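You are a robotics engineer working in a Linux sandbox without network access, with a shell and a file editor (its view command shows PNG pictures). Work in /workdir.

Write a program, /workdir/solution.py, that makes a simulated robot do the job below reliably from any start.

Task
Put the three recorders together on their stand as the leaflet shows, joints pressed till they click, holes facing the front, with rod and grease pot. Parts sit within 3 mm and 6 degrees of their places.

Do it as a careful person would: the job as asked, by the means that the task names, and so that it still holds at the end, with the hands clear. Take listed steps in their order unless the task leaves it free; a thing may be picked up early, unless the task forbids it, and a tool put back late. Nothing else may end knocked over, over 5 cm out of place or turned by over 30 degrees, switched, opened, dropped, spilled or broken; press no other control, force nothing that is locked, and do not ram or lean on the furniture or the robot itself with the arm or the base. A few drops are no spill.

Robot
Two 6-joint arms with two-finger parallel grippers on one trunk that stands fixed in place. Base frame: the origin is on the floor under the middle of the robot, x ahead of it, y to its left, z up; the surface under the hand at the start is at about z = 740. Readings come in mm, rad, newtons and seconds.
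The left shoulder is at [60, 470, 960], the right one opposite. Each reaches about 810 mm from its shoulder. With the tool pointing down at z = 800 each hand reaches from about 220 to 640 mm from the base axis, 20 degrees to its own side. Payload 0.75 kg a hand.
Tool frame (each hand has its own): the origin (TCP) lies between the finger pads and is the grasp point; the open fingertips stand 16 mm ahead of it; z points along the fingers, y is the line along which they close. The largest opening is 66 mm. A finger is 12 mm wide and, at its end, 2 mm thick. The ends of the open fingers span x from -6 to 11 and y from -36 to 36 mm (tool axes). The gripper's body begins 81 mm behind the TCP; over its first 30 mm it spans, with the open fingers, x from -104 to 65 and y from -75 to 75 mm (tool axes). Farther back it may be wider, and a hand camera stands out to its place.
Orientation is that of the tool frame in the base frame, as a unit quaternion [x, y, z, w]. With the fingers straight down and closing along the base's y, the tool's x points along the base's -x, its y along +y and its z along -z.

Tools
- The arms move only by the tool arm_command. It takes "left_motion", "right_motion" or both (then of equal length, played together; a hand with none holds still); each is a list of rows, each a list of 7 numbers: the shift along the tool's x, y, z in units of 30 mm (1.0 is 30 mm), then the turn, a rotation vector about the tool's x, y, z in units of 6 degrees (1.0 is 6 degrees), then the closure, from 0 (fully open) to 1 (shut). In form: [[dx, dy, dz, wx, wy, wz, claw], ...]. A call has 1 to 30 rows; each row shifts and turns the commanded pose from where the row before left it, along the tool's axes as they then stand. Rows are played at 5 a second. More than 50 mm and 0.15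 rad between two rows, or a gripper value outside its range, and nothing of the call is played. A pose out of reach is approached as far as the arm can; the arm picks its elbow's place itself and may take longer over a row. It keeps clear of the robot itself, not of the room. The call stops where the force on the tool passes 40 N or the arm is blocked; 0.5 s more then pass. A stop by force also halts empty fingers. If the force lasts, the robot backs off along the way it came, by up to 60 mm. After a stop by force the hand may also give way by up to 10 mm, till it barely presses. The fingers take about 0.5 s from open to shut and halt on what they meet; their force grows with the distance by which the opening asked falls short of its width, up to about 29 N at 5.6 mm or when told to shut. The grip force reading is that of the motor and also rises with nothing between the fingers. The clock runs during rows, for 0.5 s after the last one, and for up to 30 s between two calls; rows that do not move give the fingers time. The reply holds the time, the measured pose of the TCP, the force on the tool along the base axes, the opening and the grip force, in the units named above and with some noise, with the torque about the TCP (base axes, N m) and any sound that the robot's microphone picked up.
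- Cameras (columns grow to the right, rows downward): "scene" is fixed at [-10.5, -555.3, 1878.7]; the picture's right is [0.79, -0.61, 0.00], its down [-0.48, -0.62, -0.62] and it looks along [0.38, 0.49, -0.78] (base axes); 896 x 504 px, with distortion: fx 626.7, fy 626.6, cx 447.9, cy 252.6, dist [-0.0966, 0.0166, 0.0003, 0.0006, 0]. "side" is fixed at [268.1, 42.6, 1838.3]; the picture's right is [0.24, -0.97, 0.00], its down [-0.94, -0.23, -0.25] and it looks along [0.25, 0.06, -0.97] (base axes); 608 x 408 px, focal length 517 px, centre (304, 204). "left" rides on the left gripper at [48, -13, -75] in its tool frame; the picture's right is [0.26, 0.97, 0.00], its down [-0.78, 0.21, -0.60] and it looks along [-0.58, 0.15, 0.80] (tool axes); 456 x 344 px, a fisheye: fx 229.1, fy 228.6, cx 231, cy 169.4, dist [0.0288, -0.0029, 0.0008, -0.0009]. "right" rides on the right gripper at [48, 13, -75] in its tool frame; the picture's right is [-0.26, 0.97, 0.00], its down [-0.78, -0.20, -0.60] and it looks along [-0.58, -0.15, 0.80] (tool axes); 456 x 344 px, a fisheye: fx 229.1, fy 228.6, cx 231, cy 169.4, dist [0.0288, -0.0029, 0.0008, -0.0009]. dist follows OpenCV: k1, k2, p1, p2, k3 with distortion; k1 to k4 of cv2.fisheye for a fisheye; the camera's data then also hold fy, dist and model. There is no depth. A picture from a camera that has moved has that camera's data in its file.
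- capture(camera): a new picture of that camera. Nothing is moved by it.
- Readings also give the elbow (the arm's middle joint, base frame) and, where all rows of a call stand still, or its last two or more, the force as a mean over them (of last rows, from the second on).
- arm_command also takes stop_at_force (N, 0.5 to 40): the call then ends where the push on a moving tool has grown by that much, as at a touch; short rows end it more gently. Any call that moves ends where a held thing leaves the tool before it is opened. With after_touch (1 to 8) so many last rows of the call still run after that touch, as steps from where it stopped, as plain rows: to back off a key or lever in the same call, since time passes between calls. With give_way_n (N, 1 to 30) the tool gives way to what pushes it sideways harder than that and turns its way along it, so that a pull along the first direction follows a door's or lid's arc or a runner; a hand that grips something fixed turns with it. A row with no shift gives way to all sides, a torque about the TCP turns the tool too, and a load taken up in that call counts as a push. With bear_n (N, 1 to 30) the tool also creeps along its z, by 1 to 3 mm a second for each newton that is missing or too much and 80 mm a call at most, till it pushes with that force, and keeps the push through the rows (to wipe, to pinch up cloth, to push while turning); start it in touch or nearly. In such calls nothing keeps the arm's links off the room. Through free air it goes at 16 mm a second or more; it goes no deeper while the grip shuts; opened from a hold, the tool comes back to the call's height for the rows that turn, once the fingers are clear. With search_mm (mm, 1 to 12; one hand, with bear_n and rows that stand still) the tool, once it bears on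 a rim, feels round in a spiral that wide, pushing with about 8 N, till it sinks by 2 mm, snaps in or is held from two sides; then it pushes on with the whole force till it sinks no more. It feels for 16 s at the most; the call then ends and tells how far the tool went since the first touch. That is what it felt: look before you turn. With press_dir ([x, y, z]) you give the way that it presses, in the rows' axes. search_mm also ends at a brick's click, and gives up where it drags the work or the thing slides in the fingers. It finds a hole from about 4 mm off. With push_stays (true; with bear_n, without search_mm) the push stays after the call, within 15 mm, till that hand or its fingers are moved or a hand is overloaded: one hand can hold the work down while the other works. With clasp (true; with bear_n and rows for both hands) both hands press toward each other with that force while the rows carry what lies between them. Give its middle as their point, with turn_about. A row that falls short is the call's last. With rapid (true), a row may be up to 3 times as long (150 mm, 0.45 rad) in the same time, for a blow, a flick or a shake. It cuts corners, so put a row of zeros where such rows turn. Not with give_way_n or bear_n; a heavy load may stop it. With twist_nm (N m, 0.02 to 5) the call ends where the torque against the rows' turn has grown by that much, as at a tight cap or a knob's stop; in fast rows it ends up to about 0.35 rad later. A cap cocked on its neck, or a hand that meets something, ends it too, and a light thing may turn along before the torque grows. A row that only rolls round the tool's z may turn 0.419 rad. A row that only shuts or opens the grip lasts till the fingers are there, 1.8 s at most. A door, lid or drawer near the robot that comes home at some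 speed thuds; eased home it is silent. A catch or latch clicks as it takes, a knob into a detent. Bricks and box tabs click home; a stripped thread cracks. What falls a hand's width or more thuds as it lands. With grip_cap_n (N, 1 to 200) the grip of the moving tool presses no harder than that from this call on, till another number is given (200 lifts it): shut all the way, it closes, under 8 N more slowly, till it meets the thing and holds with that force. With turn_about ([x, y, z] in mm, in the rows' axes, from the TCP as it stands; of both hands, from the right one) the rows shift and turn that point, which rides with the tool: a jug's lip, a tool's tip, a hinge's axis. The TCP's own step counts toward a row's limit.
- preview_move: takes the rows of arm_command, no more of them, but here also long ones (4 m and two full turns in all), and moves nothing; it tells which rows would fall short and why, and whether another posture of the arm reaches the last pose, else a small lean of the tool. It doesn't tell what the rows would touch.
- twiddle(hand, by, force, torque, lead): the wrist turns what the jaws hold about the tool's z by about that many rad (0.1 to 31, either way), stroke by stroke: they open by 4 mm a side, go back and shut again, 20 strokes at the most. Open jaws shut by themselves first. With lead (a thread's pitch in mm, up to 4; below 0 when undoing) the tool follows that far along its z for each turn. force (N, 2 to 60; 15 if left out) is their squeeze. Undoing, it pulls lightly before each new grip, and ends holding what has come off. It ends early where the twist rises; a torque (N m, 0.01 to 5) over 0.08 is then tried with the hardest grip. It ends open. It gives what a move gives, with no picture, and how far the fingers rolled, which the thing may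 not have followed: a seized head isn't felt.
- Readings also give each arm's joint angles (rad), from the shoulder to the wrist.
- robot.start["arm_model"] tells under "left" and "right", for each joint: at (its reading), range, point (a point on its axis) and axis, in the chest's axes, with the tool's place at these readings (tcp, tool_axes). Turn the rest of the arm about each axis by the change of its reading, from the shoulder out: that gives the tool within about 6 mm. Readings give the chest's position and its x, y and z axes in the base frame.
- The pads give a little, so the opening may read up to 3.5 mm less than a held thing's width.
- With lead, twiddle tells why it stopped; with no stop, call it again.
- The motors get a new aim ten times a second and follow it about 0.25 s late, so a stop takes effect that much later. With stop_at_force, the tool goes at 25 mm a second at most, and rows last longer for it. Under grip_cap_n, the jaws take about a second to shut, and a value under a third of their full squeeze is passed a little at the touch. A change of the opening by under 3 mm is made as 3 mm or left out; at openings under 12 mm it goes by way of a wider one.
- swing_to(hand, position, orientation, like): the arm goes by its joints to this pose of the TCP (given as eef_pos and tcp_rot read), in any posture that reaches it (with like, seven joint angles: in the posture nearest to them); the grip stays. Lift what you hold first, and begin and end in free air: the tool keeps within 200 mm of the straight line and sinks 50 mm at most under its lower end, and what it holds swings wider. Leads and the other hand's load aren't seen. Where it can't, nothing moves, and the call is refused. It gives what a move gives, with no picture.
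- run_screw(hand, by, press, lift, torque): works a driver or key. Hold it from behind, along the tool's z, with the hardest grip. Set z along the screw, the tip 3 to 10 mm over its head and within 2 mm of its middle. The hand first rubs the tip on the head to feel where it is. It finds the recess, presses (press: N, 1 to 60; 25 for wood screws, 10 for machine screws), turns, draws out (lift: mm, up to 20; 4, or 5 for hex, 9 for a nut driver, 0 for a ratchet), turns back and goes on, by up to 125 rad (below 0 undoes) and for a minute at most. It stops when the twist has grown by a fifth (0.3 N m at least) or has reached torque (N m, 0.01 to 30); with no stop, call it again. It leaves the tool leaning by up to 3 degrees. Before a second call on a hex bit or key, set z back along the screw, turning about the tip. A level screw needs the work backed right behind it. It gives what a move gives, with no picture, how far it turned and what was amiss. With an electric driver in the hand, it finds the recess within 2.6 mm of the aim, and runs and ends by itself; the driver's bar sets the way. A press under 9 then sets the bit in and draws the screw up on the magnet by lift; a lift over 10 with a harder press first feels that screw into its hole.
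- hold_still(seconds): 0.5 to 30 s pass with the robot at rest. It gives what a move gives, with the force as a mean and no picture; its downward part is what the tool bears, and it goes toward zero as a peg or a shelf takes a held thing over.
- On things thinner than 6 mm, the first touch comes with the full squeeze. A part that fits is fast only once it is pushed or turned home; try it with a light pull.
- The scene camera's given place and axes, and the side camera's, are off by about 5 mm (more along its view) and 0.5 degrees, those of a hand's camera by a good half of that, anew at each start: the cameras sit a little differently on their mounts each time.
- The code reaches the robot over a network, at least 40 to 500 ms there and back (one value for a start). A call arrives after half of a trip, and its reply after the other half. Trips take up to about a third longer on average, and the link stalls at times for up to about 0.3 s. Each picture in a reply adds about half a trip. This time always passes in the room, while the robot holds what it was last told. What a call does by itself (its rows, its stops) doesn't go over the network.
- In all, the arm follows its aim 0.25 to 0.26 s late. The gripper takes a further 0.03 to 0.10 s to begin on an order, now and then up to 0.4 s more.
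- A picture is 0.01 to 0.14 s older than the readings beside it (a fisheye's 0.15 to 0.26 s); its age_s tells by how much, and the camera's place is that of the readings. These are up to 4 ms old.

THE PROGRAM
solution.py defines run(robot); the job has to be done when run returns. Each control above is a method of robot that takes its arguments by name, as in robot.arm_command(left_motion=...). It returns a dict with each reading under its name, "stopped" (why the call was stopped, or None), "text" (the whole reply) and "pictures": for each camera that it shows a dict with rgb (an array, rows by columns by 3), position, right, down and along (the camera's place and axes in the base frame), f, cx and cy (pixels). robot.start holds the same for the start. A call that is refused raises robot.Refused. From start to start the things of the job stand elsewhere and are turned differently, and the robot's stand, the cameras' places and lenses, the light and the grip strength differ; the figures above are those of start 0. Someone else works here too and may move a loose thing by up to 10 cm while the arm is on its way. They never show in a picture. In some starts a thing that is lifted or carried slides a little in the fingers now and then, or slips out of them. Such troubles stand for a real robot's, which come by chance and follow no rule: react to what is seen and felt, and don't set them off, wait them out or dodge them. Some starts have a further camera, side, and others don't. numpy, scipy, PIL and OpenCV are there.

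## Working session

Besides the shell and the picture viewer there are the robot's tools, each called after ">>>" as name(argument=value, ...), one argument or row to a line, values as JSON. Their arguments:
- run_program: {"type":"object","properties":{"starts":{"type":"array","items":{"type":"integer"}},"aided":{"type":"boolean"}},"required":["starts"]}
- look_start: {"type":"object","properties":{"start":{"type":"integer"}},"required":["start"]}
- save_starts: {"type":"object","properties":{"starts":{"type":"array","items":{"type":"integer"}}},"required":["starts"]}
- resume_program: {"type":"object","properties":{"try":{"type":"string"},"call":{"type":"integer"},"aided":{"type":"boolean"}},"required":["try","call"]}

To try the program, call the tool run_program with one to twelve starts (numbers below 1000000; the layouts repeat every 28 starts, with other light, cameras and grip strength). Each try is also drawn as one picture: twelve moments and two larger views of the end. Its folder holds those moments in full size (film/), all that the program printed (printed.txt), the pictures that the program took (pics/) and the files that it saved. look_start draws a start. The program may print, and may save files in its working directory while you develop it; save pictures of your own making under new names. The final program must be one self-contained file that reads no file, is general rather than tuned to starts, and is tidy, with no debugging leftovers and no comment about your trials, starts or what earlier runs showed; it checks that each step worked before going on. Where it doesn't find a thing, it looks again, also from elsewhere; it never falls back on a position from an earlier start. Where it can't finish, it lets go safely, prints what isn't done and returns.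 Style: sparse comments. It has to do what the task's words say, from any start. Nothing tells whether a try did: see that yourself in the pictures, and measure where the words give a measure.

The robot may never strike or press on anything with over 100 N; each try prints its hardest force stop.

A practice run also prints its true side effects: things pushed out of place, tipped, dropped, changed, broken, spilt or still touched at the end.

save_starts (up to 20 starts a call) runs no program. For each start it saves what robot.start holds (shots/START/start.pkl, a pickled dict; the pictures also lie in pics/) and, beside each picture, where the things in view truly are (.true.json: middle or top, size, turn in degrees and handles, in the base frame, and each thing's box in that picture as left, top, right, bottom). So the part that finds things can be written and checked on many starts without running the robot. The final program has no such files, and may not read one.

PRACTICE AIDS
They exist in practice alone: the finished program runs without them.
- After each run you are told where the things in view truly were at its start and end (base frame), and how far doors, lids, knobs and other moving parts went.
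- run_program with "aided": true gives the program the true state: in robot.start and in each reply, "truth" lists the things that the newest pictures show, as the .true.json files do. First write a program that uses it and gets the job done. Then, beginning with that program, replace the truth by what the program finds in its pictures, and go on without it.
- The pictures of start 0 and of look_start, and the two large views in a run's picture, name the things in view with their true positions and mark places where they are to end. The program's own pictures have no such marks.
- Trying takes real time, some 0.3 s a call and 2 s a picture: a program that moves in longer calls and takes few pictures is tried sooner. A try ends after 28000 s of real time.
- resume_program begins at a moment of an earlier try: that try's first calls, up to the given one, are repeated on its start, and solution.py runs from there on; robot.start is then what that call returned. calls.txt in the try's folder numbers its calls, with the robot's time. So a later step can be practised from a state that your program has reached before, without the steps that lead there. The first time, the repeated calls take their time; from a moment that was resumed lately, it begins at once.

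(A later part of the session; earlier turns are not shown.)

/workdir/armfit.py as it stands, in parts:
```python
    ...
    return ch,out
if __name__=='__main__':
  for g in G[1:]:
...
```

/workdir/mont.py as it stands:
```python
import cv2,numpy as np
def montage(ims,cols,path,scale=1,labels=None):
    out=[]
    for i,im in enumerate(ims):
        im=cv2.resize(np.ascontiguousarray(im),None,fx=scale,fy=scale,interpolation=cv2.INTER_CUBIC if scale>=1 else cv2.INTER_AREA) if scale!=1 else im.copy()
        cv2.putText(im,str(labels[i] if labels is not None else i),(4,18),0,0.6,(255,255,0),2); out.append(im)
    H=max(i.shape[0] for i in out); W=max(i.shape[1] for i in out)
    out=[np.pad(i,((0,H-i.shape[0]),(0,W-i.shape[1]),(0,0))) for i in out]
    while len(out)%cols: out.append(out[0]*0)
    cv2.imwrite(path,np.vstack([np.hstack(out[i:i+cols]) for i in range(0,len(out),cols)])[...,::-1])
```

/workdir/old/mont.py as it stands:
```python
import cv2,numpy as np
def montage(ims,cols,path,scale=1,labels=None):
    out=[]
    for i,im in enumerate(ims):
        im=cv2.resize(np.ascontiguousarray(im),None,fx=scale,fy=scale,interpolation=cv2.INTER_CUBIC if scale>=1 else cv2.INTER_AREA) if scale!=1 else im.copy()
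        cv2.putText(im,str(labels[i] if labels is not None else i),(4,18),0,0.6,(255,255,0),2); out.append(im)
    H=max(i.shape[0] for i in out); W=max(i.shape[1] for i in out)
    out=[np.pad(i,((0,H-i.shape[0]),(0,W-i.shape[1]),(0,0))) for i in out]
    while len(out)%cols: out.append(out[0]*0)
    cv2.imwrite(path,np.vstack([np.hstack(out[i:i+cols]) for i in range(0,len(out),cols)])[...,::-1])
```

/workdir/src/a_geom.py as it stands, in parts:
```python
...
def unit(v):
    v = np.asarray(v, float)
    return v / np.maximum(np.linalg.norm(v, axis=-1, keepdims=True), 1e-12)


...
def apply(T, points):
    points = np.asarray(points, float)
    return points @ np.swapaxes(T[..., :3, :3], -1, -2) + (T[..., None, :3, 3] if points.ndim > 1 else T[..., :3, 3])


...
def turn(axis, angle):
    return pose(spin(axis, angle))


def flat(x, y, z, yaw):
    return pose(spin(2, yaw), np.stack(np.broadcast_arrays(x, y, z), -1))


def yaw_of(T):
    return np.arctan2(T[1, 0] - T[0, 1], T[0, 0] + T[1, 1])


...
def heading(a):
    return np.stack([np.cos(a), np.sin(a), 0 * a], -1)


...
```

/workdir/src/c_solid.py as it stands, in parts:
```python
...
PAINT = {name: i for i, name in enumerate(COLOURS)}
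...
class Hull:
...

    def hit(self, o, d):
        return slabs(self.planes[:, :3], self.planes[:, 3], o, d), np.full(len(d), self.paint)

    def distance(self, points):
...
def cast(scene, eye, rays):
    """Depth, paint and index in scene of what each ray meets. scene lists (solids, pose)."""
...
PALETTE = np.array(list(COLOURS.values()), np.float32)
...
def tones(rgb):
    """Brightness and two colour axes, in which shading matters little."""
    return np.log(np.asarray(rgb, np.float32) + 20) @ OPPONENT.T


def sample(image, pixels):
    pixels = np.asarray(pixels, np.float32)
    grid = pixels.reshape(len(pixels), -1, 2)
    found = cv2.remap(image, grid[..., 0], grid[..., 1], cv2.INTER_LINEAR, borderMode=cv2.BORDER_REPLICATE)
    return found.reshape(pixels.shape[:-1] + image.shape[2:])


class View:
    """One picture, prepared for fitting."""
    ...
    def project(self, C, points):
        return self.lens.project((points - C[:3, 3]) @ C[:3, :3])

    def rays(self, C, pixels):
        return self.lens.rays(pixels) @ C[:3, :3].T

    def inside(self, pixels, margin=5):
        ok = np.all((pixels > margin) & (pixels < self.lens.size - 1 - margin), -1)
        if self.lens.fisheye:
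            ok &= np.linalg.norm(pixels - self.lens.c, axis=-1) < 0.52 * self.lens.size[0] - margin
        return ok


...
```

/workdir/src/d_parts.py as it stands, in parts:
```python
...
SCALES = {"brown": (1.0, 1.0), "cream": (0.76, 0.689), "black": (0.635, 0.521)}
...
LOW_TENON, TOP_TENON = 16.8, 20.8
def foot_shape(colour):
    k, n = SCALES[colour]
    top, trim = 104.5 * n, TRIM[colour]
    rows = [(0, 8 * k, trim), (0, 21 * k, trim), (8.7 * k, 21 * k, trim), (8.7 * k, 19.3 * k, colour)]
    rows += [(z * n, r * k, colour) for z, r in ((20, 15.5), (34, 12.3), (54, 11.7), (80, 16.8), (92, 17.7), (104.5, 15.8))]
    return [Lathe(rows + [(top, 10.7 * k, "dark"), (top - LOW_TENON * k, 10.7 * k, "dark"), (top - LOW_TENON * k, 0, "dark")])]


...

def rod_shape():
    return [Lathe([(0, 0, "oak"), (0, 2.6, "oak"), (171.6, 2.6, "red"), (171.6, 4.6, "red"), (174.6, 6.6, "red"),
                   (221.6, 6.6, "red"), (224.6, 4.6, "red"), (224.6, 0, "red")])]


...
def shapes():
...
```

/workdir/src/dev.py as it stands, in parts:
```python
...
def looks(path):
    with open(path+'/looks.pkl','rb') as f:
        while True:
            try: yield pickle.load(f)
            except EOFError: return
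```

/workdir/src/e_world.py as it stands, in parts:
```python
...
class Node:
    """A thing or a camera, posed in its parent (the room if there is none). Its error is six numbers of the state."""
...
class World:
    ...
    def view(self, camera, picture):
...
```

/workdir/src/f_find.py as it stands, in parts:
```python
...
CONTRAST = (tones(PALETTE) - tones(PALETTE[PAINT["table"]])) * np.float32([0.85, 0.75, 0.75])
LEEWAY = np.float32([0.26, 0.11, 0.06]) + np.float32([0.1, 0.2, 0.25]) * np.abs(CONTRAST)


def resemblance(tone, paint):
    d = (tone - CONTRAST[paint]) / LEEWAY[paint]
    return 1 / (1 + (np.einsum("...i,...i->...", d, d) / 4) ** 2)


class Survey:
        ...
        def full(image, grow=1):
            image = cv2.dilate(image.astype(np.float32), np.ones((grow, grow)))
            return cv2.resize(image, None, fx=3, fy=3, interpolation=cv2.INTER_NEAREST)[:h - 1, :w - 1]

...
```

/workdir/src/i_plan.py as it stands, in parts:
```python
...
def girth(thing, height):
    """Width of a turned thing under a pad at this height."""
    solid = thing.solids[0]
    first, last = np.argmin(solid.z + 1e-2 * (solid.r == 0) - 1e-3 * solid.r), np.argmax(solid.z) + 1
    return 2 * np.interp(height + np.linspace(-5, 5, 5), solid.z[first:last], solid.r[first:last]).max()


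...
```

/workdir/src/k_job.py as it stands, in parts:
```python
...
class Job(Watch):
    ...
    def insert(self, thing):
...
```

View /workdir/v/a.png

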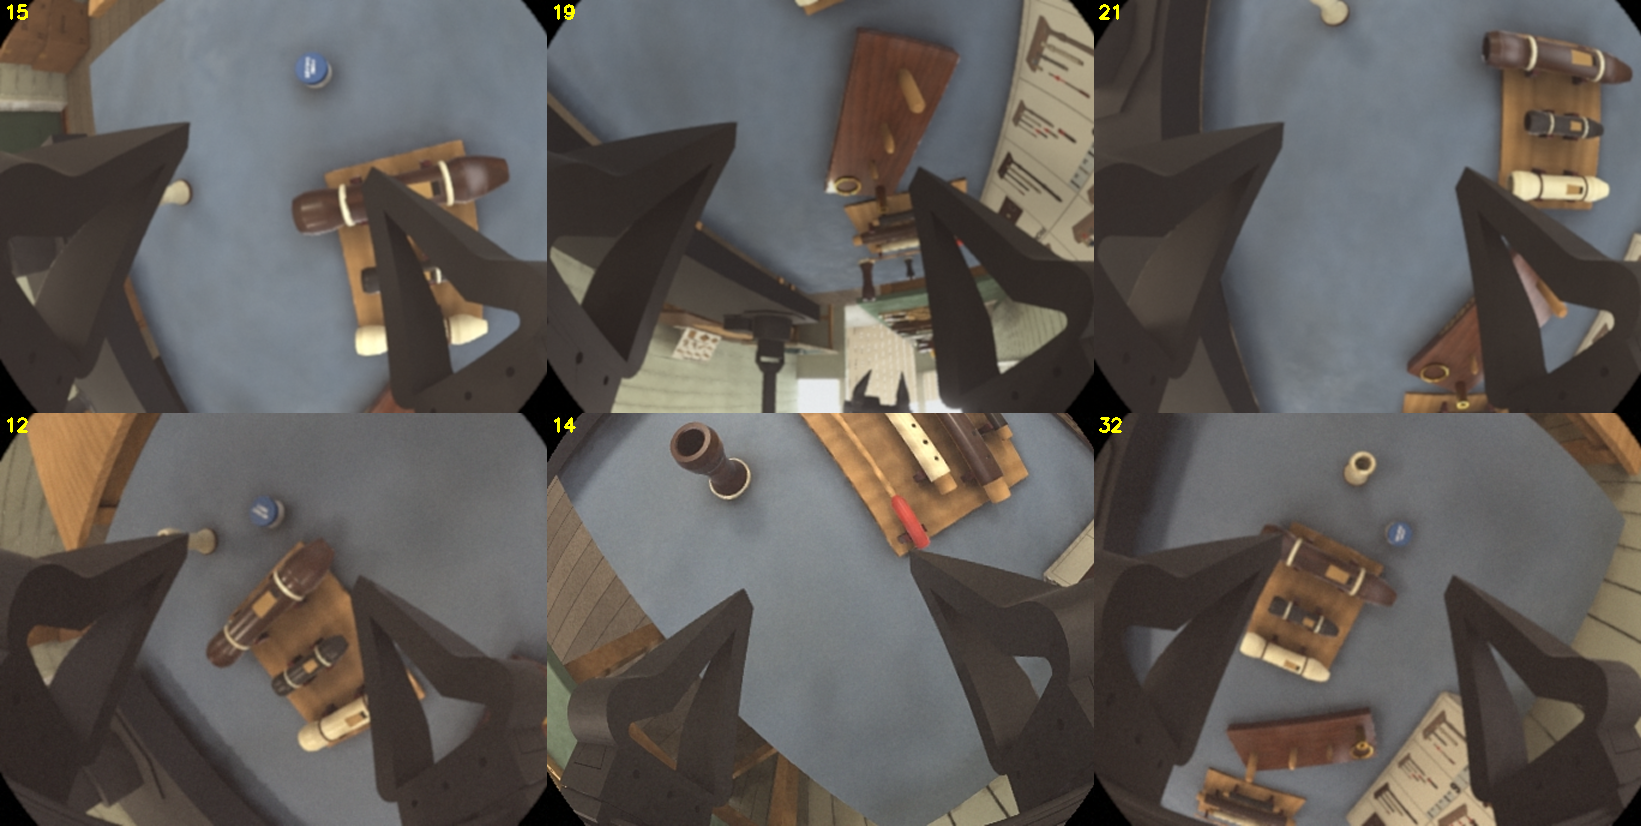

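View /workdir/v/b.png

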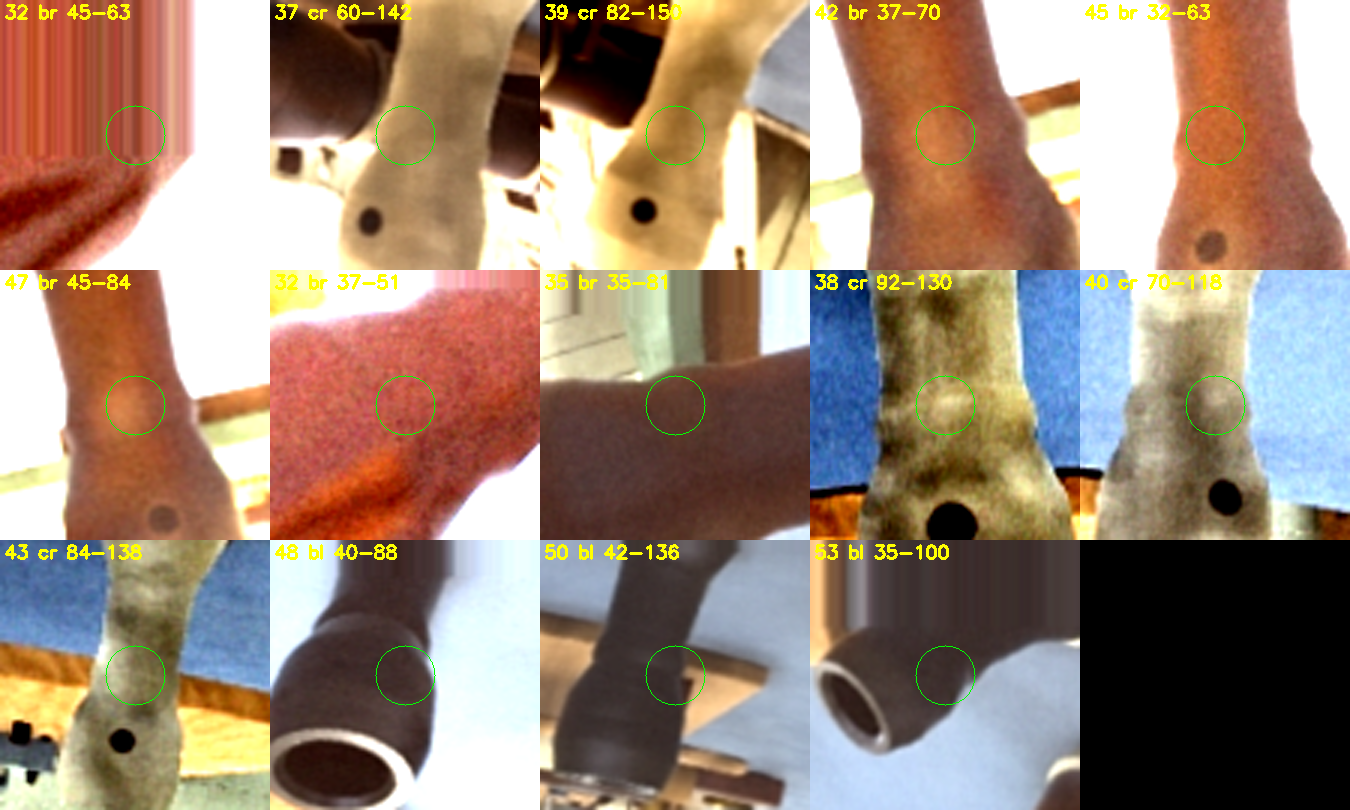

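```bash
cd /workdir; export OMP_NUM_THREADS=1; cat > unw.py <<'E'
import sys; sys.path.insert(0,'src')
from dev import *
SH=shapes()
def scene_of(L):
    sc=[(SH[n],T) for n,T in L['poses'].items()]
    parts=[PLATFORM]
    for h in HANDS: parts+=[FINGERS[1],FINGERS[-1]]+([] if h==L['camera'] else [PALM,FOREARM,UPPER_ARM])
    return sc+list(zip(parts,L['robot']))
def unwrap(L,name,mm=0.25,span=75):
    v=View(L['camera'],L['picture']); T=L['poses'][name]; s=SH[name][0]; C=L['C']
    first,last=np.argmin(s.z+1e-2*(s.r==0)-1e-3*s.r),np.argmax(s.z)+1
    z=np.arange(1,s.z.max()-1,mm); r=np.interp(z,s.z[first:last],s.r[first:last])
    a=(np.arange(-span,span,1.0)-90)*DEG
    P=apply(T,(heading(a)[None]*r[:,None,None]+z[:,None,None]*EZ).reshape(-1,3))
    px=v.project(C,P); d=cast(scene_of(L),C[:3,3],unit(P-C[:3,3]))[0]
    ok=(d>np.linalg.norm(P-C[:3,3],axis=1)-1)&v.inside(px,1)
    e=apply(inv(T),C[:3,3])
    return sample(v.rgb,px.reshape(len(z),-1,2)),ok.reshape(len(z),-1),z,e
def stretch(im,ok):
    lo,hi=np.percentile(im[ok],[1,95]); return (np.clip((im-lo)/(hi-lo+1e-6)*200+20,0,255)*ok[...,None]).astype(np.uint8),lo,hi
E
cat > t.py <<'E'
from unw import *
ims=[];lab=[]
for r in ('015_start1','015_start7','014_start1','014_start9'):
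  for L in looks('runs/'+r):
    if L['n']>30:
      for n in L['poses']:
        if 'foot' in n and np.linalg.norm(L['poses'][n][:3,3]-L['C'][:3,3])<200:
            k,m=SCALES[n.split()[0]]
            im,ok,z,e=unwrap(L,n,0.3*m)
            sel=z>50*m; im,ok=im[sel][::-1],ok[sel][::-1]
            if ok[60:110,60:90].mean()<0.4: continue
            c,lo,hi=stretch(im,ok); c[np.argmin(abs(z[sel][::-1]-80*m)),::6]=(0,255,0); c[::6,75]=(0,255,0)
            ims.append(c); lab.append('%d %s %d-%d'%(L['n'],n[:2],lo,hi))
montage(ims,7,'v/b.png',1.7,lab)
A=[];B=[]
for r in ('015_start1','015_start7','015_start2','015_start21'):
  for L in looks('runs/'+r):
    if L['camera'] in HANDS and L['n']<45:
        v=View(L['camera'],L['picture']); C=L['C']
        px=np.stack(np.meshgrid(np.arange(0,456,3),np.arange(0,344,3)),-1)
        if 'pot' not in L['poses'] and 'pot' in L['truth']: L['poses']['pot']=flat(*L['truth']['pot']['centre'][:2],740,0)
        d,p,o=cast(scene_of(L),C[:3,3],v.rays(C,px.reshape(-1,2))); p=np.where(v.inside(px),p.reshape(px.shape[:2]),0)
        t=tones(cv2.GaussianBlur(v.rgb,(0,0),0.7)[::3,::3]); m=cv2.erode((p==1).astype(np.uint8),np.ones((3,3)))>0
        if m.sum()<300: continue
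        med=np.median(t[m],0); A.append(t[m]-med); B.append(t[p==PAINT['lid']]-med)
A=np.concatenate(A); B=np.concatenate(B); print(np.percentile(B,[16,50,84],axis=0))
for lo in np.arange(-0.6,0.3,0.1):
    a=A[(A[:,0]>lo)&(A[:,0]<lo+0.1)]; print('%.1f'%lo,len(a),np.percentile(a[:,1],[5,16,50,84]),np.percentile(a[:,2],[5,50,95]))
E
python3 t.py
```

```text
[[-0.22 -0.37 -0.11]
 [-0.06 -0.24 -0.09]
 [ 0.17 -0.05 -0.05]]
-0.6 709 [0.13 0.2  0.38 0.56] [-0.18 -0.05  0.04]
-0.5 959 [0.1  0.11 0.21 0.51] [-0.15 -0.03  0.05]
-0.4 2215 [0.06 0.08 0.12 0.22] [-0.07 -0.02  0.04]
-0.3 6939 [0.03 0.05 0.08 0.12] [-0.05 -0.02  0.03]
-0.2 28430 [-0.    0.01  0.04  0.08] [-0.03 -0.01  0.03]
-0.1 124720 [-0.02 -0.01  0.01  0.03] [-0.02 -0.    0.02]
-0.0 149695 [-0.04 -0.03 -0.01  0.01] [-0.02  0.    0.02]
0.1 14652 [-0.05 -0.04 -0.01  0.01] [-0.02  0.    0.03]
0.2 278 [-0.03  0.    0.34  0.46] [0.   0.1  0.18]
```

View /workdir/v/b.png

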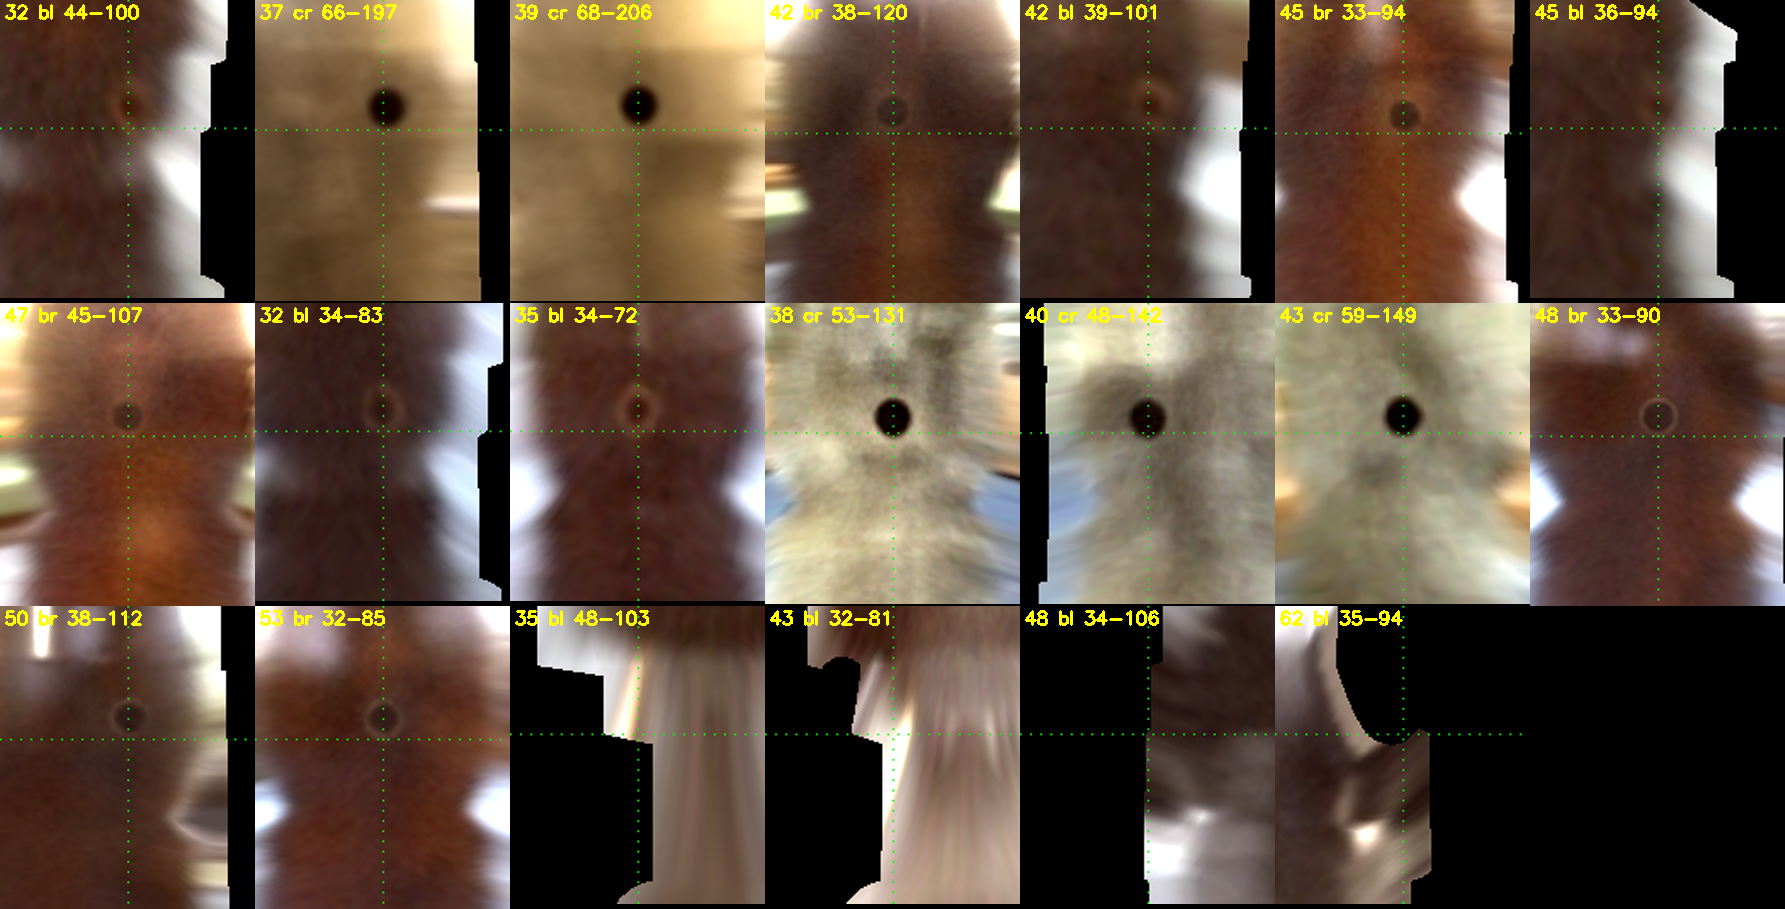

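```bash
cd /workdir; export OMP_NUM_THREADS=1; cat > t.py <<'E'
from unw import *
import glob
acc={}
for r in glob.glob('runs/01[45]_*'):
  for L in looks(r):
    if L['camera'] not in HANDS: continue
    for n in L['seen']:
        if n.split()[-1] not in('middle','head'): continue
        T=L['poses'][n]; e=apply(inv(T),L['C'][:3,3])-EZ*SH[n][0].z.max()/2; d=np.linalg.norm(e)
        if d>290 or -e[1]/d<0.75: continue
        im,ok,z,e=unwrap(L,n,0.25,60)
        w=ok[...,None]*(200/d)**6
        a=acc.setdefault(n,[0,0,z,0]); a[0]=a[0]+im*w; a[1]=a[1]+w; a[3]+=1
ims=[]
for n,(s,w,z,c) in sorted(acc.items()):
    im=s/(w+1e-9); im,lo,hi=stretch(im,w[...,0]>0); im=np.ascontiguousarray(im.transpose(1,0,2))
    for zz in range(10,int(z[-1]),10):
        x=int((zz-1)/0.25); im[:6 if zz%50 else 14,x]=(0,255,0)
    im[60,::20]=(0,255,0)
    ims.append(im); print(n,c)
montage(ims,1,'v/b.png',2,sorted(acc))
E
python3 t.py
```

```text
black head 15
black middle 10
brown head 16
brown middle 7
cream head 15
cream middle 6
```

View /workdir/v/b.png

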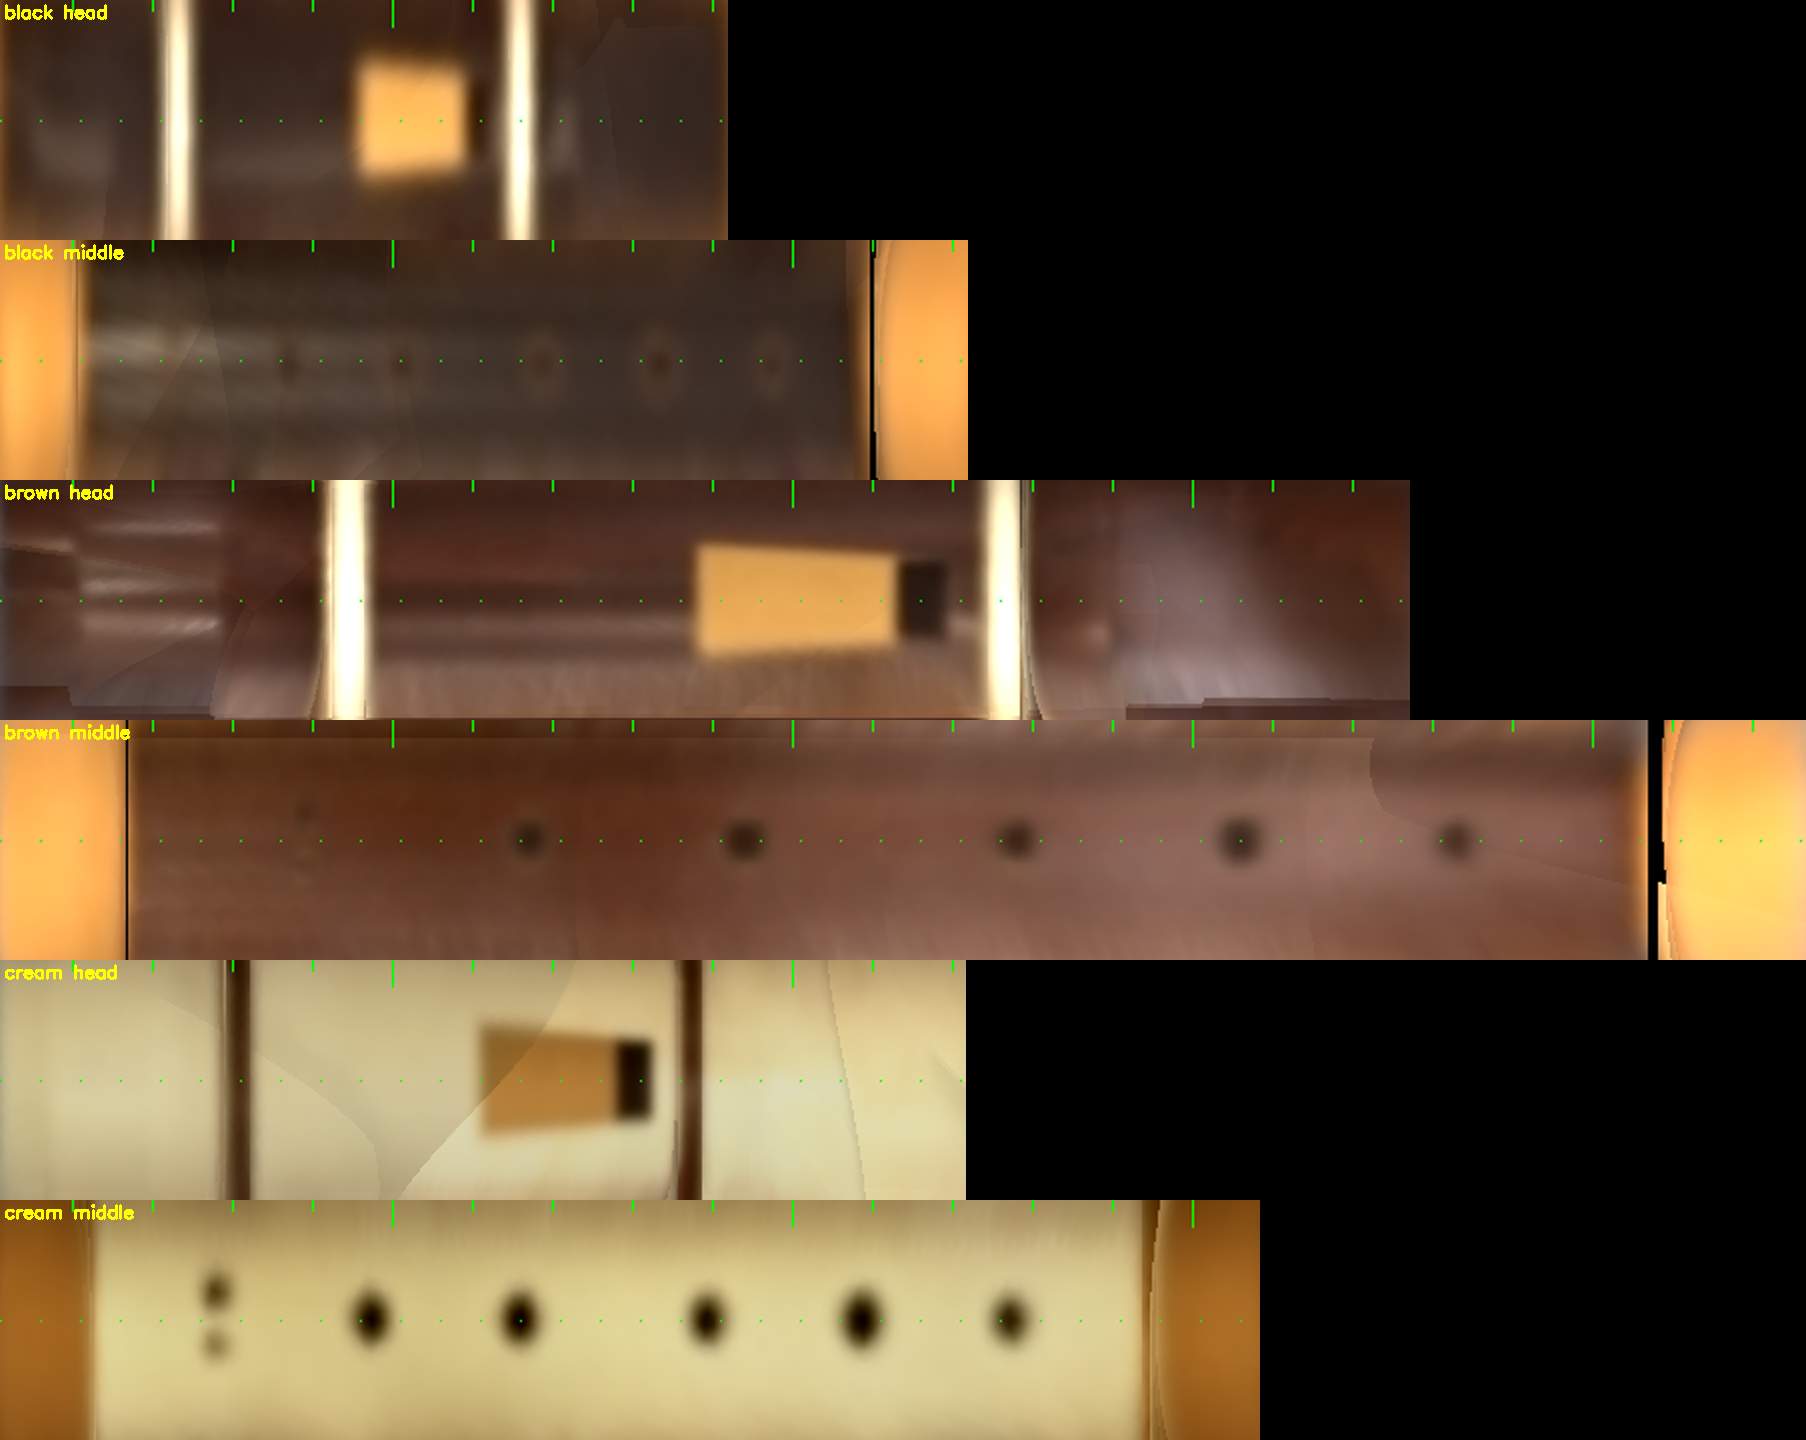

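```bash
cd /workdir; export OMP_NUM_THREADS=1; cat > t.py <<'E'
from unw import *
for r in ('015_start1','015_start7'):
  for L in looks('runs/'+r):
    if L['n']>30:
      for n in L['poses']:
        if 'foot' in n and np.linalg.norm(L['poses'][n][:3,3]-L['C'][:3,3])<200:
            k,m=SCALES[n.split()[0]]
            im,ok,z,e=unwrap(L,n,0.15)
            rho=np.hypot((z[:,None]-83.7*m),np.arange(-75,75)*DEG*17.1*k)/k
            if ok[rho<5].mean()<0.9: continue
            print(L['n'],n,'d%.0f'%np.linalg.norm(e-EZ*84*m),' '.join('%d/%d/%d'%tuple(im[(rho>a)&(rho<a+0.6)].mean(0)) for a in np.arange(0.6,5.5,0.6)))
E
python3 t.py
cat > prof.py <<'E'
from unw import *
import glob
# silhouette offsets (mm, outward) along z for each turned thing
def profile(runs,names,maxd=170):
    acc={}
    for r in runs:
      for L in looks(r):
        if L['camera'] not in HANDS: continue
        for n in names:
            if n not in L['seen']: continue
            T=L['poses'][n]; s=SH[n][0]; C=L['C']; e=apply(inv(T),C[:3,3]); c=e-EZ*s.z.max()/2
            if np.linalg.norm(c)>maxd or abs(c[2])>0.35*np.linalg.norm(c): continue
            v=View(L['camera'],L['picture']); sc=scene_of(L)
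            first,last=np.argmin(s.z+1e-2*(s.r==0)-1e-3*s.r),np.argmax(s.z)+1
            z=np.arange(1,s.z.max(),1.0); r=np.interp(z,s.z[first:last],s.r[first:last]); d=np.arange(-3,3.01,0.1)
            R=r[:,None]+d; out=[]
            for side in (1,-1):
                a=np.arctan2(e[1],e[0])+side*np.arccos(R/np.hypot(*e[:2]))
                P=apply(T,(heading(a)*R[...,None]+z[:,None,None]*EZ).reshape(-1,3)); px=v.project(C,P).reshape(len(z),-1,2)
                paint=cast(sc,C[:3,3],unit(P-C[:3,3]))[1].reshape(len(z),-1)
                im=sample(v.rgb,px)**1.8; g=np.linalg.norm(cv2.GaussianBlur(np.gradient(im,axis=1),(9,1),2),axis=-1)
                k=g.argmax(1); step=np.linalg.norm(tones(im[:,-3]**(1/1.8))-tones(im[:,8]**(1/1.8)),axis=-1)
                ok=v.inside(px).all(1)&(paint!=PAINT['robot']).all(1)&(step>0.4)&(k>3)&(k<len(d)-4)
                out.append(np.where(ok,r+d[k],np.nan))
            acc.setdefault(n,(z,r,[]))[2].append(np.mean(out,0))
    return acc
if __name__=='__main__':
    import warnings; warnings.simplefilter('ignore')
    acc=profile(sum([glob.glob('runs/'+a+'*') for a in sys.argv[2:]],[]),[c+' '+sys.argv[1] for c in SCALES])
    im=np.full((900,1800,3),255,np.uint8)
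    for (n,(z,r,m)),col in zip(sorted(acc.items()),((0,0,0),(0,0,200),(0,160,0))):
        k,l=SCALES[n.split()[0]]; sx=1750/(z[-1]/l); print(n,len(m))
        for row in m:
            for a,b in zip(z,row):
                if np.isfinite(b): cv2.circle(im,(int(a/l*sx),int(900-(b/k-6)*55)),2,col,-1)
        cv2.polylines(im,[np.c_[z/l*sx,900-(r/k-6)*55].astype(np.int32)],False,col,1)
    for a in range(0,230,10): cv2.line(im,(int(a*sx),0),(int(a*sx),900),(220,220,220)); cv2.putText(im,str(a),(int(a*sx),895),0,0.5,(0,0,0))
    for b in range(7,23): cv2.line(im,(0,900-(b-6)*55),(1800,900-(b-6)*55),(220,220,220)); cv2.putText(im,str(b),(0,900-(b-6)*55),0,0.5,(0,0,0))
    cv2.imwrite('v/a.png',cv2.resize(im,None,fx=0.75,fy=0.75,interpolation=cv2.INTER_AREA))
E
python3 prof.py foot 014 015
```

```text
32 black foot d117 58/47/42 60/50/44 63/52/46 63/54/48 63/54/48 62/54/49 62/54/50 61/54/51 62/55/52
37 cream foot d123 64/53/50 66/55/49 74/61/53 88/73/61 105/88/73 118/101/83 125/107/87 128/110/88 130/111/89
39 cream foot d142 58/47/42 62/50/43 73/59/48 92/76/61 112/94/75 130/111/88 138/119/94 140/121/94 141/121/95
42 brown foot d104 54/46/42 53/45/42 54/45/41 59/49/44 63/52/46 62/51/46 62/50/45 60/49/44 60/49/43
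42 black foot d163 52/42/36 54/44/38 56/46/41 58/48/42 57/48/43 55/47/42 54/45/41 52/44/40 52/44/40
45 brown foot d116 47/38/34 48/39/34 52/42/35 57/45/37 60/47/39 61/47/39 61/47/38 60/46/38 59/45/37
45 black foot d158 50/42/38 51/44/39 53/45/41 54/47/43 55/48/45 56/49/46 56/51/47 57/52/49 58/53/51
47 brown foot d132 62/52/48 63/53/49 65/54/49 70/58/52 74/60/53 73/59/53 72/58/52 72/58/52 72/58/52
32 black foot d113 41/35/32 43/36/33 45/38/35 47/40/37 47/40/38 45/39/37 43/37/36 43/37/36 43/37/36
35 black foot d143 42/35/33 45/37/34 47/40/37 49/41/38 48/41/38 46/40/37 45/38/36 44/38/35 44/37/35
38 cream foot d81 50/43/43 50/44/43 57/51/48 71/65/60 88/82/74 104/97/87 112/106/95 111/105/94 110/104/93
40 cream foot d102 47/41/38 49/42/40 55/49/46 63/57/53 74/67/61 82/76/69 88/83/74 91/86/77 93/87/79
43 cream foot d151 46/41/39 48/43/40 57/51/47 71/65/59 91/86/77 105/100/91 111/107/96 112/108/97 111/107/96
48 brown foot d104 44/37/36 44/37/36 45/38/36 51/43/40 53/44/41 50/41/39 49/40/38 49/40/38 49/40/38
50 brown foot d134 48/41/40 49/42/39 52/44/41 58/49/45 60/50/45 58/48/44 57/47/43 57/47/43 57/48/43
53 brown foot d149 41/35/34 41/35/34 44/37/35 48/41/38 50/41/38 48/39/36 47/38/35 46/37/35 46/37/35
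black foot 9
brown foot 5
cream foot 3
```

View /workdir/v/a.png

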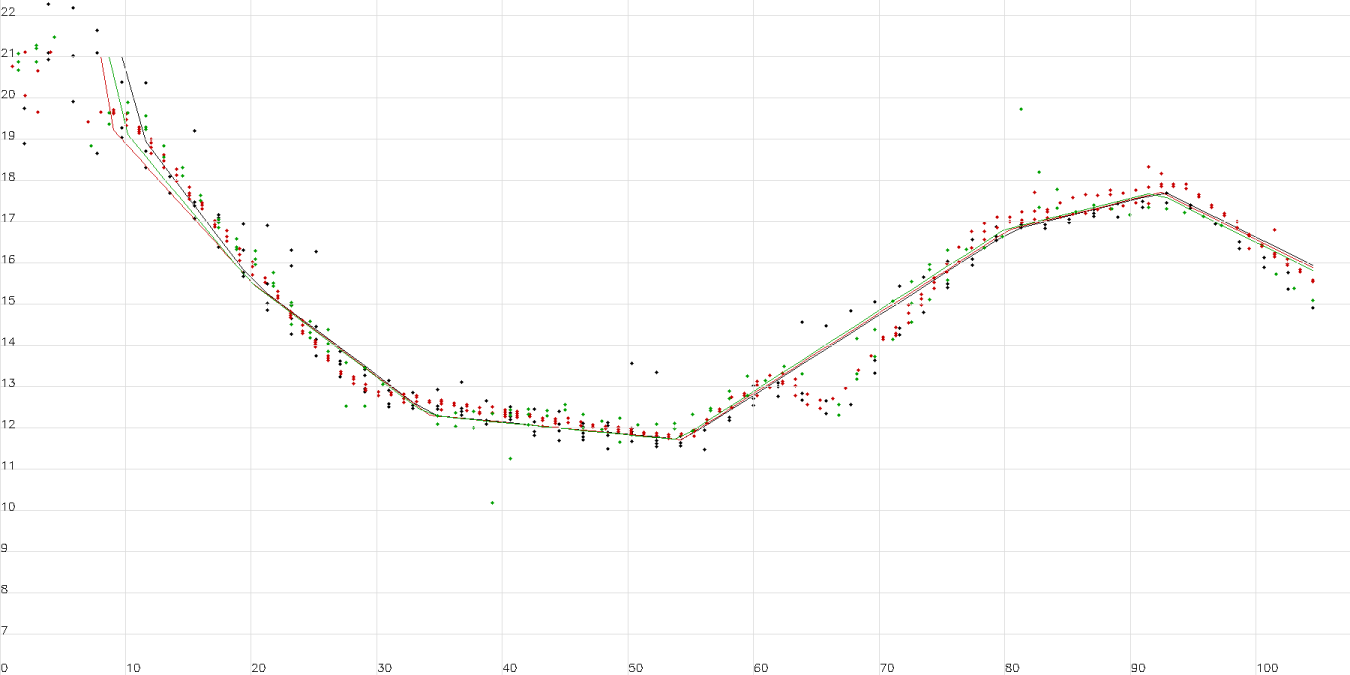

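```bash
cd /workdir; export OMP_NUM_THREADS=1; python3 - <<'E'
p='src/d_parts.py'; s=open(p).read()
s=s.replace('''    rows = [(0, 8 * k, trim), (0, 21 * k, trim), (8.7 * k, 21 * k, trim), (8.7 * k, 19.3 * k, colour)]
    rows += [(z * n, r * k, colour) for z, r in ((20, 15.5), (34, 12.3), (54, 11.7), (80, 16.8), (92, 17.7), (104.5, 15.8))]
''','''    rows = [(0, 8 * k, trim), (0, 21 * k, trim), (8.7 * k, 21 * k, trim), (8.7 * k, 19.8 * k, colour)]
    profile = ((28, 13), (55, 11.8), (61, 13.2), (66.5, 12.3), (78, 16.9), (93, 17.8), (104.5, 15.4))
    rows += [(z * n, r * k, colour) for z, r in profile]
''')
s=s.replace('''def rod_shape():''','''def marks(colour, kind):
    """What a joint shows on its front (its -y side): (height, half height, half angle of a window or None for a hole)."""
    k, n = SCALES[colour]
    if kind == "head":
        return [(100.5 * n, 12.4 * n, 26 * DEG)]
    if kind == "foot":
        return [(83.7 * n, 2.5 * k, None)]
    holes = ((0.265, 2.2), (0.407, 2.5), (0.586, 2.3), (0.733, 2.8), (0.874, 2.1))
    return [(LOW_TENON * k + 190 * n * s, r * k, None) for s, r in holes]


def rod_shape():''')
open(p,'w').write(s)
p='src/c_solid.py'; s=open(p).read()
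s=s.replace('''    def hit(self, o, d):
        o = o - self.at
''','''    def radius(self, z):
        first, last = np.argmin(self.z + 1e-2 * (self.r == 0) - 1e-3 * self.r), np.argmax(self.z) + 1
        return np.interp(z, self.z[first:last], self.r[first:last])

    def hit(self, o, d):
        o = o - self.at
''')
open(p,'w').write(s)
p='src/i_plan.py'; s=open(p).read()
s=s.replace('''    solid = thing.solids[0]
    first, last = np.argmin(solid.z + 1e-2 * (solid.r == 0) - 1e-3 * solid.r), np.argmax(solid.z) + 1
    return 2 * np.interp(height + np.linspace(-5, 5, 5), solid.z[first:last], solid.r[first:last]).max()
''','''    return 2 * thing.solids[0].radius(height + np.linspace(-5, 5, 5)).max()
''')
open(p,'w').write(s)
p='src/f_find.py'; s=open(p).read()
s=s.replace('''def resemblance(tone, paint):
    d = (tone - CONTRAST[paint]) / LEEWAY[paint]
    return 1 / (1 + (np.einsum("...i,...i->...", d, d) / 4) ** 2)
''','''LEEWAY[PAINT["table"]] = 0.24, 0.055, 0.04


def resemblance(tone, paint):
    d = tone - CONTRAST[paint]
    d[..., 1] += 0.33 * np.minimum(d[..., 0], 0) * (paint == PAINT["table"])
    d /= LEEWAY[paint]
    return 1 / (1 + (np.einsum("...i,...i->...", d, d) / 4) ** 2)
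''').replace('''np.abs(CONTRAST)


LEEWAY''','''np.abs(CONTRAST)
LEEWAY''')
s+='''

# ---------------------------------------------------------------- which way a joint faces

ROLLS = np.arange(-90, 90) * 2 * DEG


def mark_templates(colour, half, angle, u, v, blur):
    """A hole or window as it may look, in tones over the surface offsets u (round) and v (along)."""
    body = PALETTE[PAINT[colour]]
    if angle is None:
        rho = np.hypot(u, v)[..., None] / half
        looks = [((0.8, 1.3), 1), ((0.8, 1.0), 0)] if colour != "cream" else [((0.3, 1.0), 0)]
        canvases = [body * np.where(rho < 1, a, np.where(rho < 1.33, b * np.array([1.06, 1, 0.94]) ** warm, 1)) for (a, b), warm in looks]
    else:
        window = (np.abs(v) < half) & (np.abs(u) < angle * (1 - 0.09 * v / half))
        slot = (v >= half) & (v < 1.5 * half) & (np.abs(u) < 0.78 * angle)
        canvases = [np.where(window[..., None], PALETTE[PAINT["cork"]], np.where(slot[..., None], PALETTE[PAINT["dark"]], body))]
    return [tones(cv2.GaussianBlur(c.astype(np.float32), (0, 0), blur[0], sigmaY=blur[1])) for c in canvases]


def relief(patches):
    """Patches (..., rows, columns, tones) without the streaks and bands of plain shading."""
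    patches = patches - patches.mean(-2, keepdims=True)
    patches = patches - patches.mean(-3, keepdims=True)
    saddle = np.outer(*(np.linspace(-1, 1, n) for n in patches.shape[-3:-1]))[..., None]
    return (patches - saddle * (patches * saddle).sum((-3, -2), keepdims=True) / (saddle ** 2).sum()) * (1, 0.35, 0.2)


def match_marks(view, C, scene, thing):
    """For each of ROLLS: how well the picture matches the marks turned by that much, and on how many pixels."""
    T, eye = thing.pose, C[:3, 3]
    x, y, eye_z = apply(inv(T), eye)
    ahead = int(round(np.arctan2(x, -y) / (2 * DEG))) + np.arange(-36, 37)
    likeness, pixels = np.zeros((2, len(ROLLS)))
    for z, half, angle in marks(thing.colour, thing.kind):
        r, distance = thing.solids[0].radius(z), np.linalg.norm((x, y, eye_z - z))
        pixel, squash = distance / view.lens.f[0], np.hypot(x, y) / distance
        if half < 1.1 * pixel or squash < 0.4:
            continue
        v = np.linspace(-1, 1, 21) * (1.6 * half + pixel if angle is None else 1.6 * half)
        wide = int(np.ceil((v[-1] / r if angle is None else angle + 10 * DEG) / (2 * DEG)))
        u = np.arange(-wide, wide + 1) * 2 * DEG
        blur = 1.15 * pixel / r / (2 * DEG), 1.15 * pixel / squash / (v[1] - v[0])
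        templates = relief(np.array(mark_templates(thing.colour, half, angle, *np.meshgrid(u * (r if angle is None else 1), v), blur)))
        best, area = np.zeros((2, len(ahead) - 2 * wide))
        for lift in (0, -0.6, 0.6):
            heights = (z + lift + v)[:, None, None]
            points = apply(T, heading(ahead * 2 * DEG - np.pi / 2) * thing.solids[0].radius(heights) + heights * EZ)
            at = view.project(C, points)
            if not lift:
                sight = (points - eye)[::2].reshape(-1, 3)
                shown = (cast(scene, eye, unit(sight))[0] > np.linalg.norm(sight, axis=1) - 2).reshape(-1, len(ahead))
                shown = np.convolve(~(shown & view.inside(at[::2], 2)).all(0), np.ones(len(u)), "valid") == 0
                area = shown * np.cos(np.linspace(-1, 1, len(shown)) * (len(shown) - 1) * DEG) * squash * np.ptp(u) * r * np.ptp(v) / pixel ** 2
            windows = relief(np.moveaxis(np.lib.stride_tricks.sliding_window_view(tones(sample(view.rgb, at)), len(u), 1), (1, 2), (0, 3)))
            ncc = np.einsum("nrck,trck->tn", windows, templates) / np.sqrt(
                np.outer((templates ** 2).sum((1, 2, 3)), (windows ** 2).sum((1, 2, 3)) + 1e-9))
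            best = np.maximum(best, ncc.max(0)) if lift else ncc.max(0)
        columns = (ahead[wide:-wide] + 90) % 180
        likeness[columns] += best * area
        pixels[columns] += area
    return likeness / np.maximum(pixels, 1), pixels
'''
open(p,'w').write(s)
E
cat > rolls.py <<'E'
from unw import *
import glob
class Th: pass
def run(runs,kinds):
  for r in runs:
    for L in looks(r):
      if L['camera'] not in HANDS: continue
      for n in L['seen']:
        if n.split()[-1] not in kinds: continue
        t=Node(n,SH[n]); t.local=L['poses'][n]; tr=L['truth'].get(n)
        if tr is None: continue
        if abs(t.local[2,2])>0.98: t.local=t.local@turn(2,tr['yaw']*DEG-yaw_of(t.local))
        elif n in L['held']: continue
        v=View(L['camera'],L['picture']); t0=time.time()
        like,px=match_marks(v,L['C'],scene_of(L),t)
        if px.max()>0: yield r,L,t,like,px,time.time()-t0
if __name__=='__main__':
  res={}
  for r,L,t,like,px,dt in run(sum([sorted(glob.glob('runs/'+a+'*')) for a in sys.argv[2:]],[]),sys.argv[1].split(',')):
    near=abs(ROLLS)<7*DEG; far=(abs(ROLLS)>14*DEG)&(px>0)
    e=apply(inv(t.pose),L['C'][:3,3])
    k=np.flatnonzero(near)[like[near].argmax()]; a,b,c=like[k-1:k+2]
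    err=(ROLLS[k]/DEG+(a-c)/(a-2*b+c-1e-9)) if px[k-1:k+2].min()>0 else np.nan
    res.setdefault(t.name,[]).append('%s#%d az%4.0f px%4.0f true %.2f err %4.1f | px%4.0f other %.2f'%(r[5:].replace('_start',':'),L['n'],np.degrees(np.arctan2(e[0],-e[1])),px[90],b,err,px.max(),like[far].max() if far.any() else 0))
  for n,l in sorted(res.items()):
    print(n); print('\n'.join('   '.join(l[i:i+2]) for i in range(0,min(len(l),int(30)),2)))
E
python3 rolls.py foot 014 015
```

```text
black foot
014:1#43 az  44 px  85 true 0.22 err  3.9 | px 118 other 0.44   014:9#23 az -15 px  53 true 0.36 err -0.7 | px  55 other 0.45
015:1#32 az -34 px  99 true 0.36 err  5.0 | px 119 other 0.57   015:1#42 az -32 px  73 true 0.51 err  0.3 | px  86 other 0.43
015:1#45 az -47 px  58 true 0.54 err  4.1 | px  83 other 0.49   015:1#47 az -34 px   0 true 0.00 err  nan | px  64 other 0.36
015:2#37 az -78 px   0 true 0.00 err  nan | px  20 other 0.41   015:21#24 az  16 px  25 true 0.48 err  5.3 | px  25 other 0.59
015:21#44 az   0 px  31 true -0.01 err -4.8 | px  31 other 0.65   015:7#32 az -21 px 120 true 0.74 err -1.2 | px 129 other 0.47
015:7#35 az   2 px 110 true 0.76 err -0.5 | px 110 other 0.41   015:7#48 az 127 px   0 true 0.00 err  nan | px 161 other 0.48
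015:7#50 az 115 px   0 true 0.00 err  nan | px 138 other 0.45   015:7#53 az 144 px   0 true 0.00 err  nan | px 124 other 0.40
brown foot
014:1#24 az  48 px  44 true 0.62 err  2.3 | px  66 other 0.52   014:1#32 az-143 px   0 true 0.00 err  nan | px 254 other 0.35
014:1#35 az-139 px   0 true 0.00 err  nan | px 267 other 0.30   014:1#43 az-139 px   0 true 0.00 err  nan | px 244 other 0.37
014:1#47 az  19 px   0 true 0.00 err  nan | px  37 other 0.48   014:1#51 az  19 px  35 true 0.89 err -0.2 | px  37 other 0.61
014:1#56 az  19 px  35 true 0.76 err -0.6 | px  37 other 0.44   014:1#60 az  19 px  35 true 0.69 err -1.4 | px  37 other 0.19
014:1#65 az  20 px  34 true 0.82 err  nan | px  37 other 0.31   014:9#45 az-160 px   0 true 0.00 err  nan | px  69 other 0.46
014:9#56 az -47 px  52 true 0.36 err -3.3 | px  77 other 0.30   014:9#62 az -45 px  43 true 0.59 err -0.3 | px  59 other 0.40
015:1#24 az  49 px  44 true 0.39 err  nan | px  66 other 0.34   015:1#32 az -30 px   0 true 0.00 err  nan | px 650 other 0.15
015:1#42 az   4 px 416 true 0.77 err -0.8 | px 417 other 0.29   015:1#45 az -19 px 306 true 0.89 err  0.1 | px 325 other 0.34
015:1#47 az   7 px 264 true 0.80 err -0.7 | px 266 other 0.34   015:2#23 az-101 px   0 true 0.00 err  nan | px  46 other 0.48
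015:2#31 az 114 px   0 true 0.00 err  nan | px  56 other 0.39   015:2#51 az  85 px   0 true 0.00 err  nan | px  49 other 0.40
015:21#20 az  71 px   0 true 0.00 err  nan | px  60 other 0.43   015:21#48 az-109 px   0 true 0.00 err  nan | px  63 other 0.62
015:7#32 az 128 px   0 true 0.00 err  nan | px 649 other 0.16   015:7#35 az 171 px   0 true 0.00 err  nan | px 509 other 0.51
015:7#48 az  -6 px 406 true 0.78 err -0.3 | px 408 other 0.23   015:7#50 az -28 px 226 true 0.82 err  0.8 | px 255 other 0.47
015:7#53 az  -4 px 210 true 0.86 err  0.2 | px 210 other 0.29
cream foot
014:9#17 az -38 px   0 true 0.00 err  nan | px  62 other 0.36   015:1#37 az -31 px 153 true 0.84 err  1.8 | px 180 other 0.29
015:1#39 az  -7 px 154 true 0.90 err  0.4 | px 156 other 0.43   015:21#42 az 146 px   0 true 0.00 err  nan | px  31 other 0.50
015:7#38 az  -6 px 387 true 0.71 err -0.5 | px 389 other 0.47   015:7#40 az  24 px 229 true 0.73 err -0.7 | px 251 other 0.28
015:7#43 az  -3 px 139 true 0.87 err -0.4 | px 139 other 0.34
```

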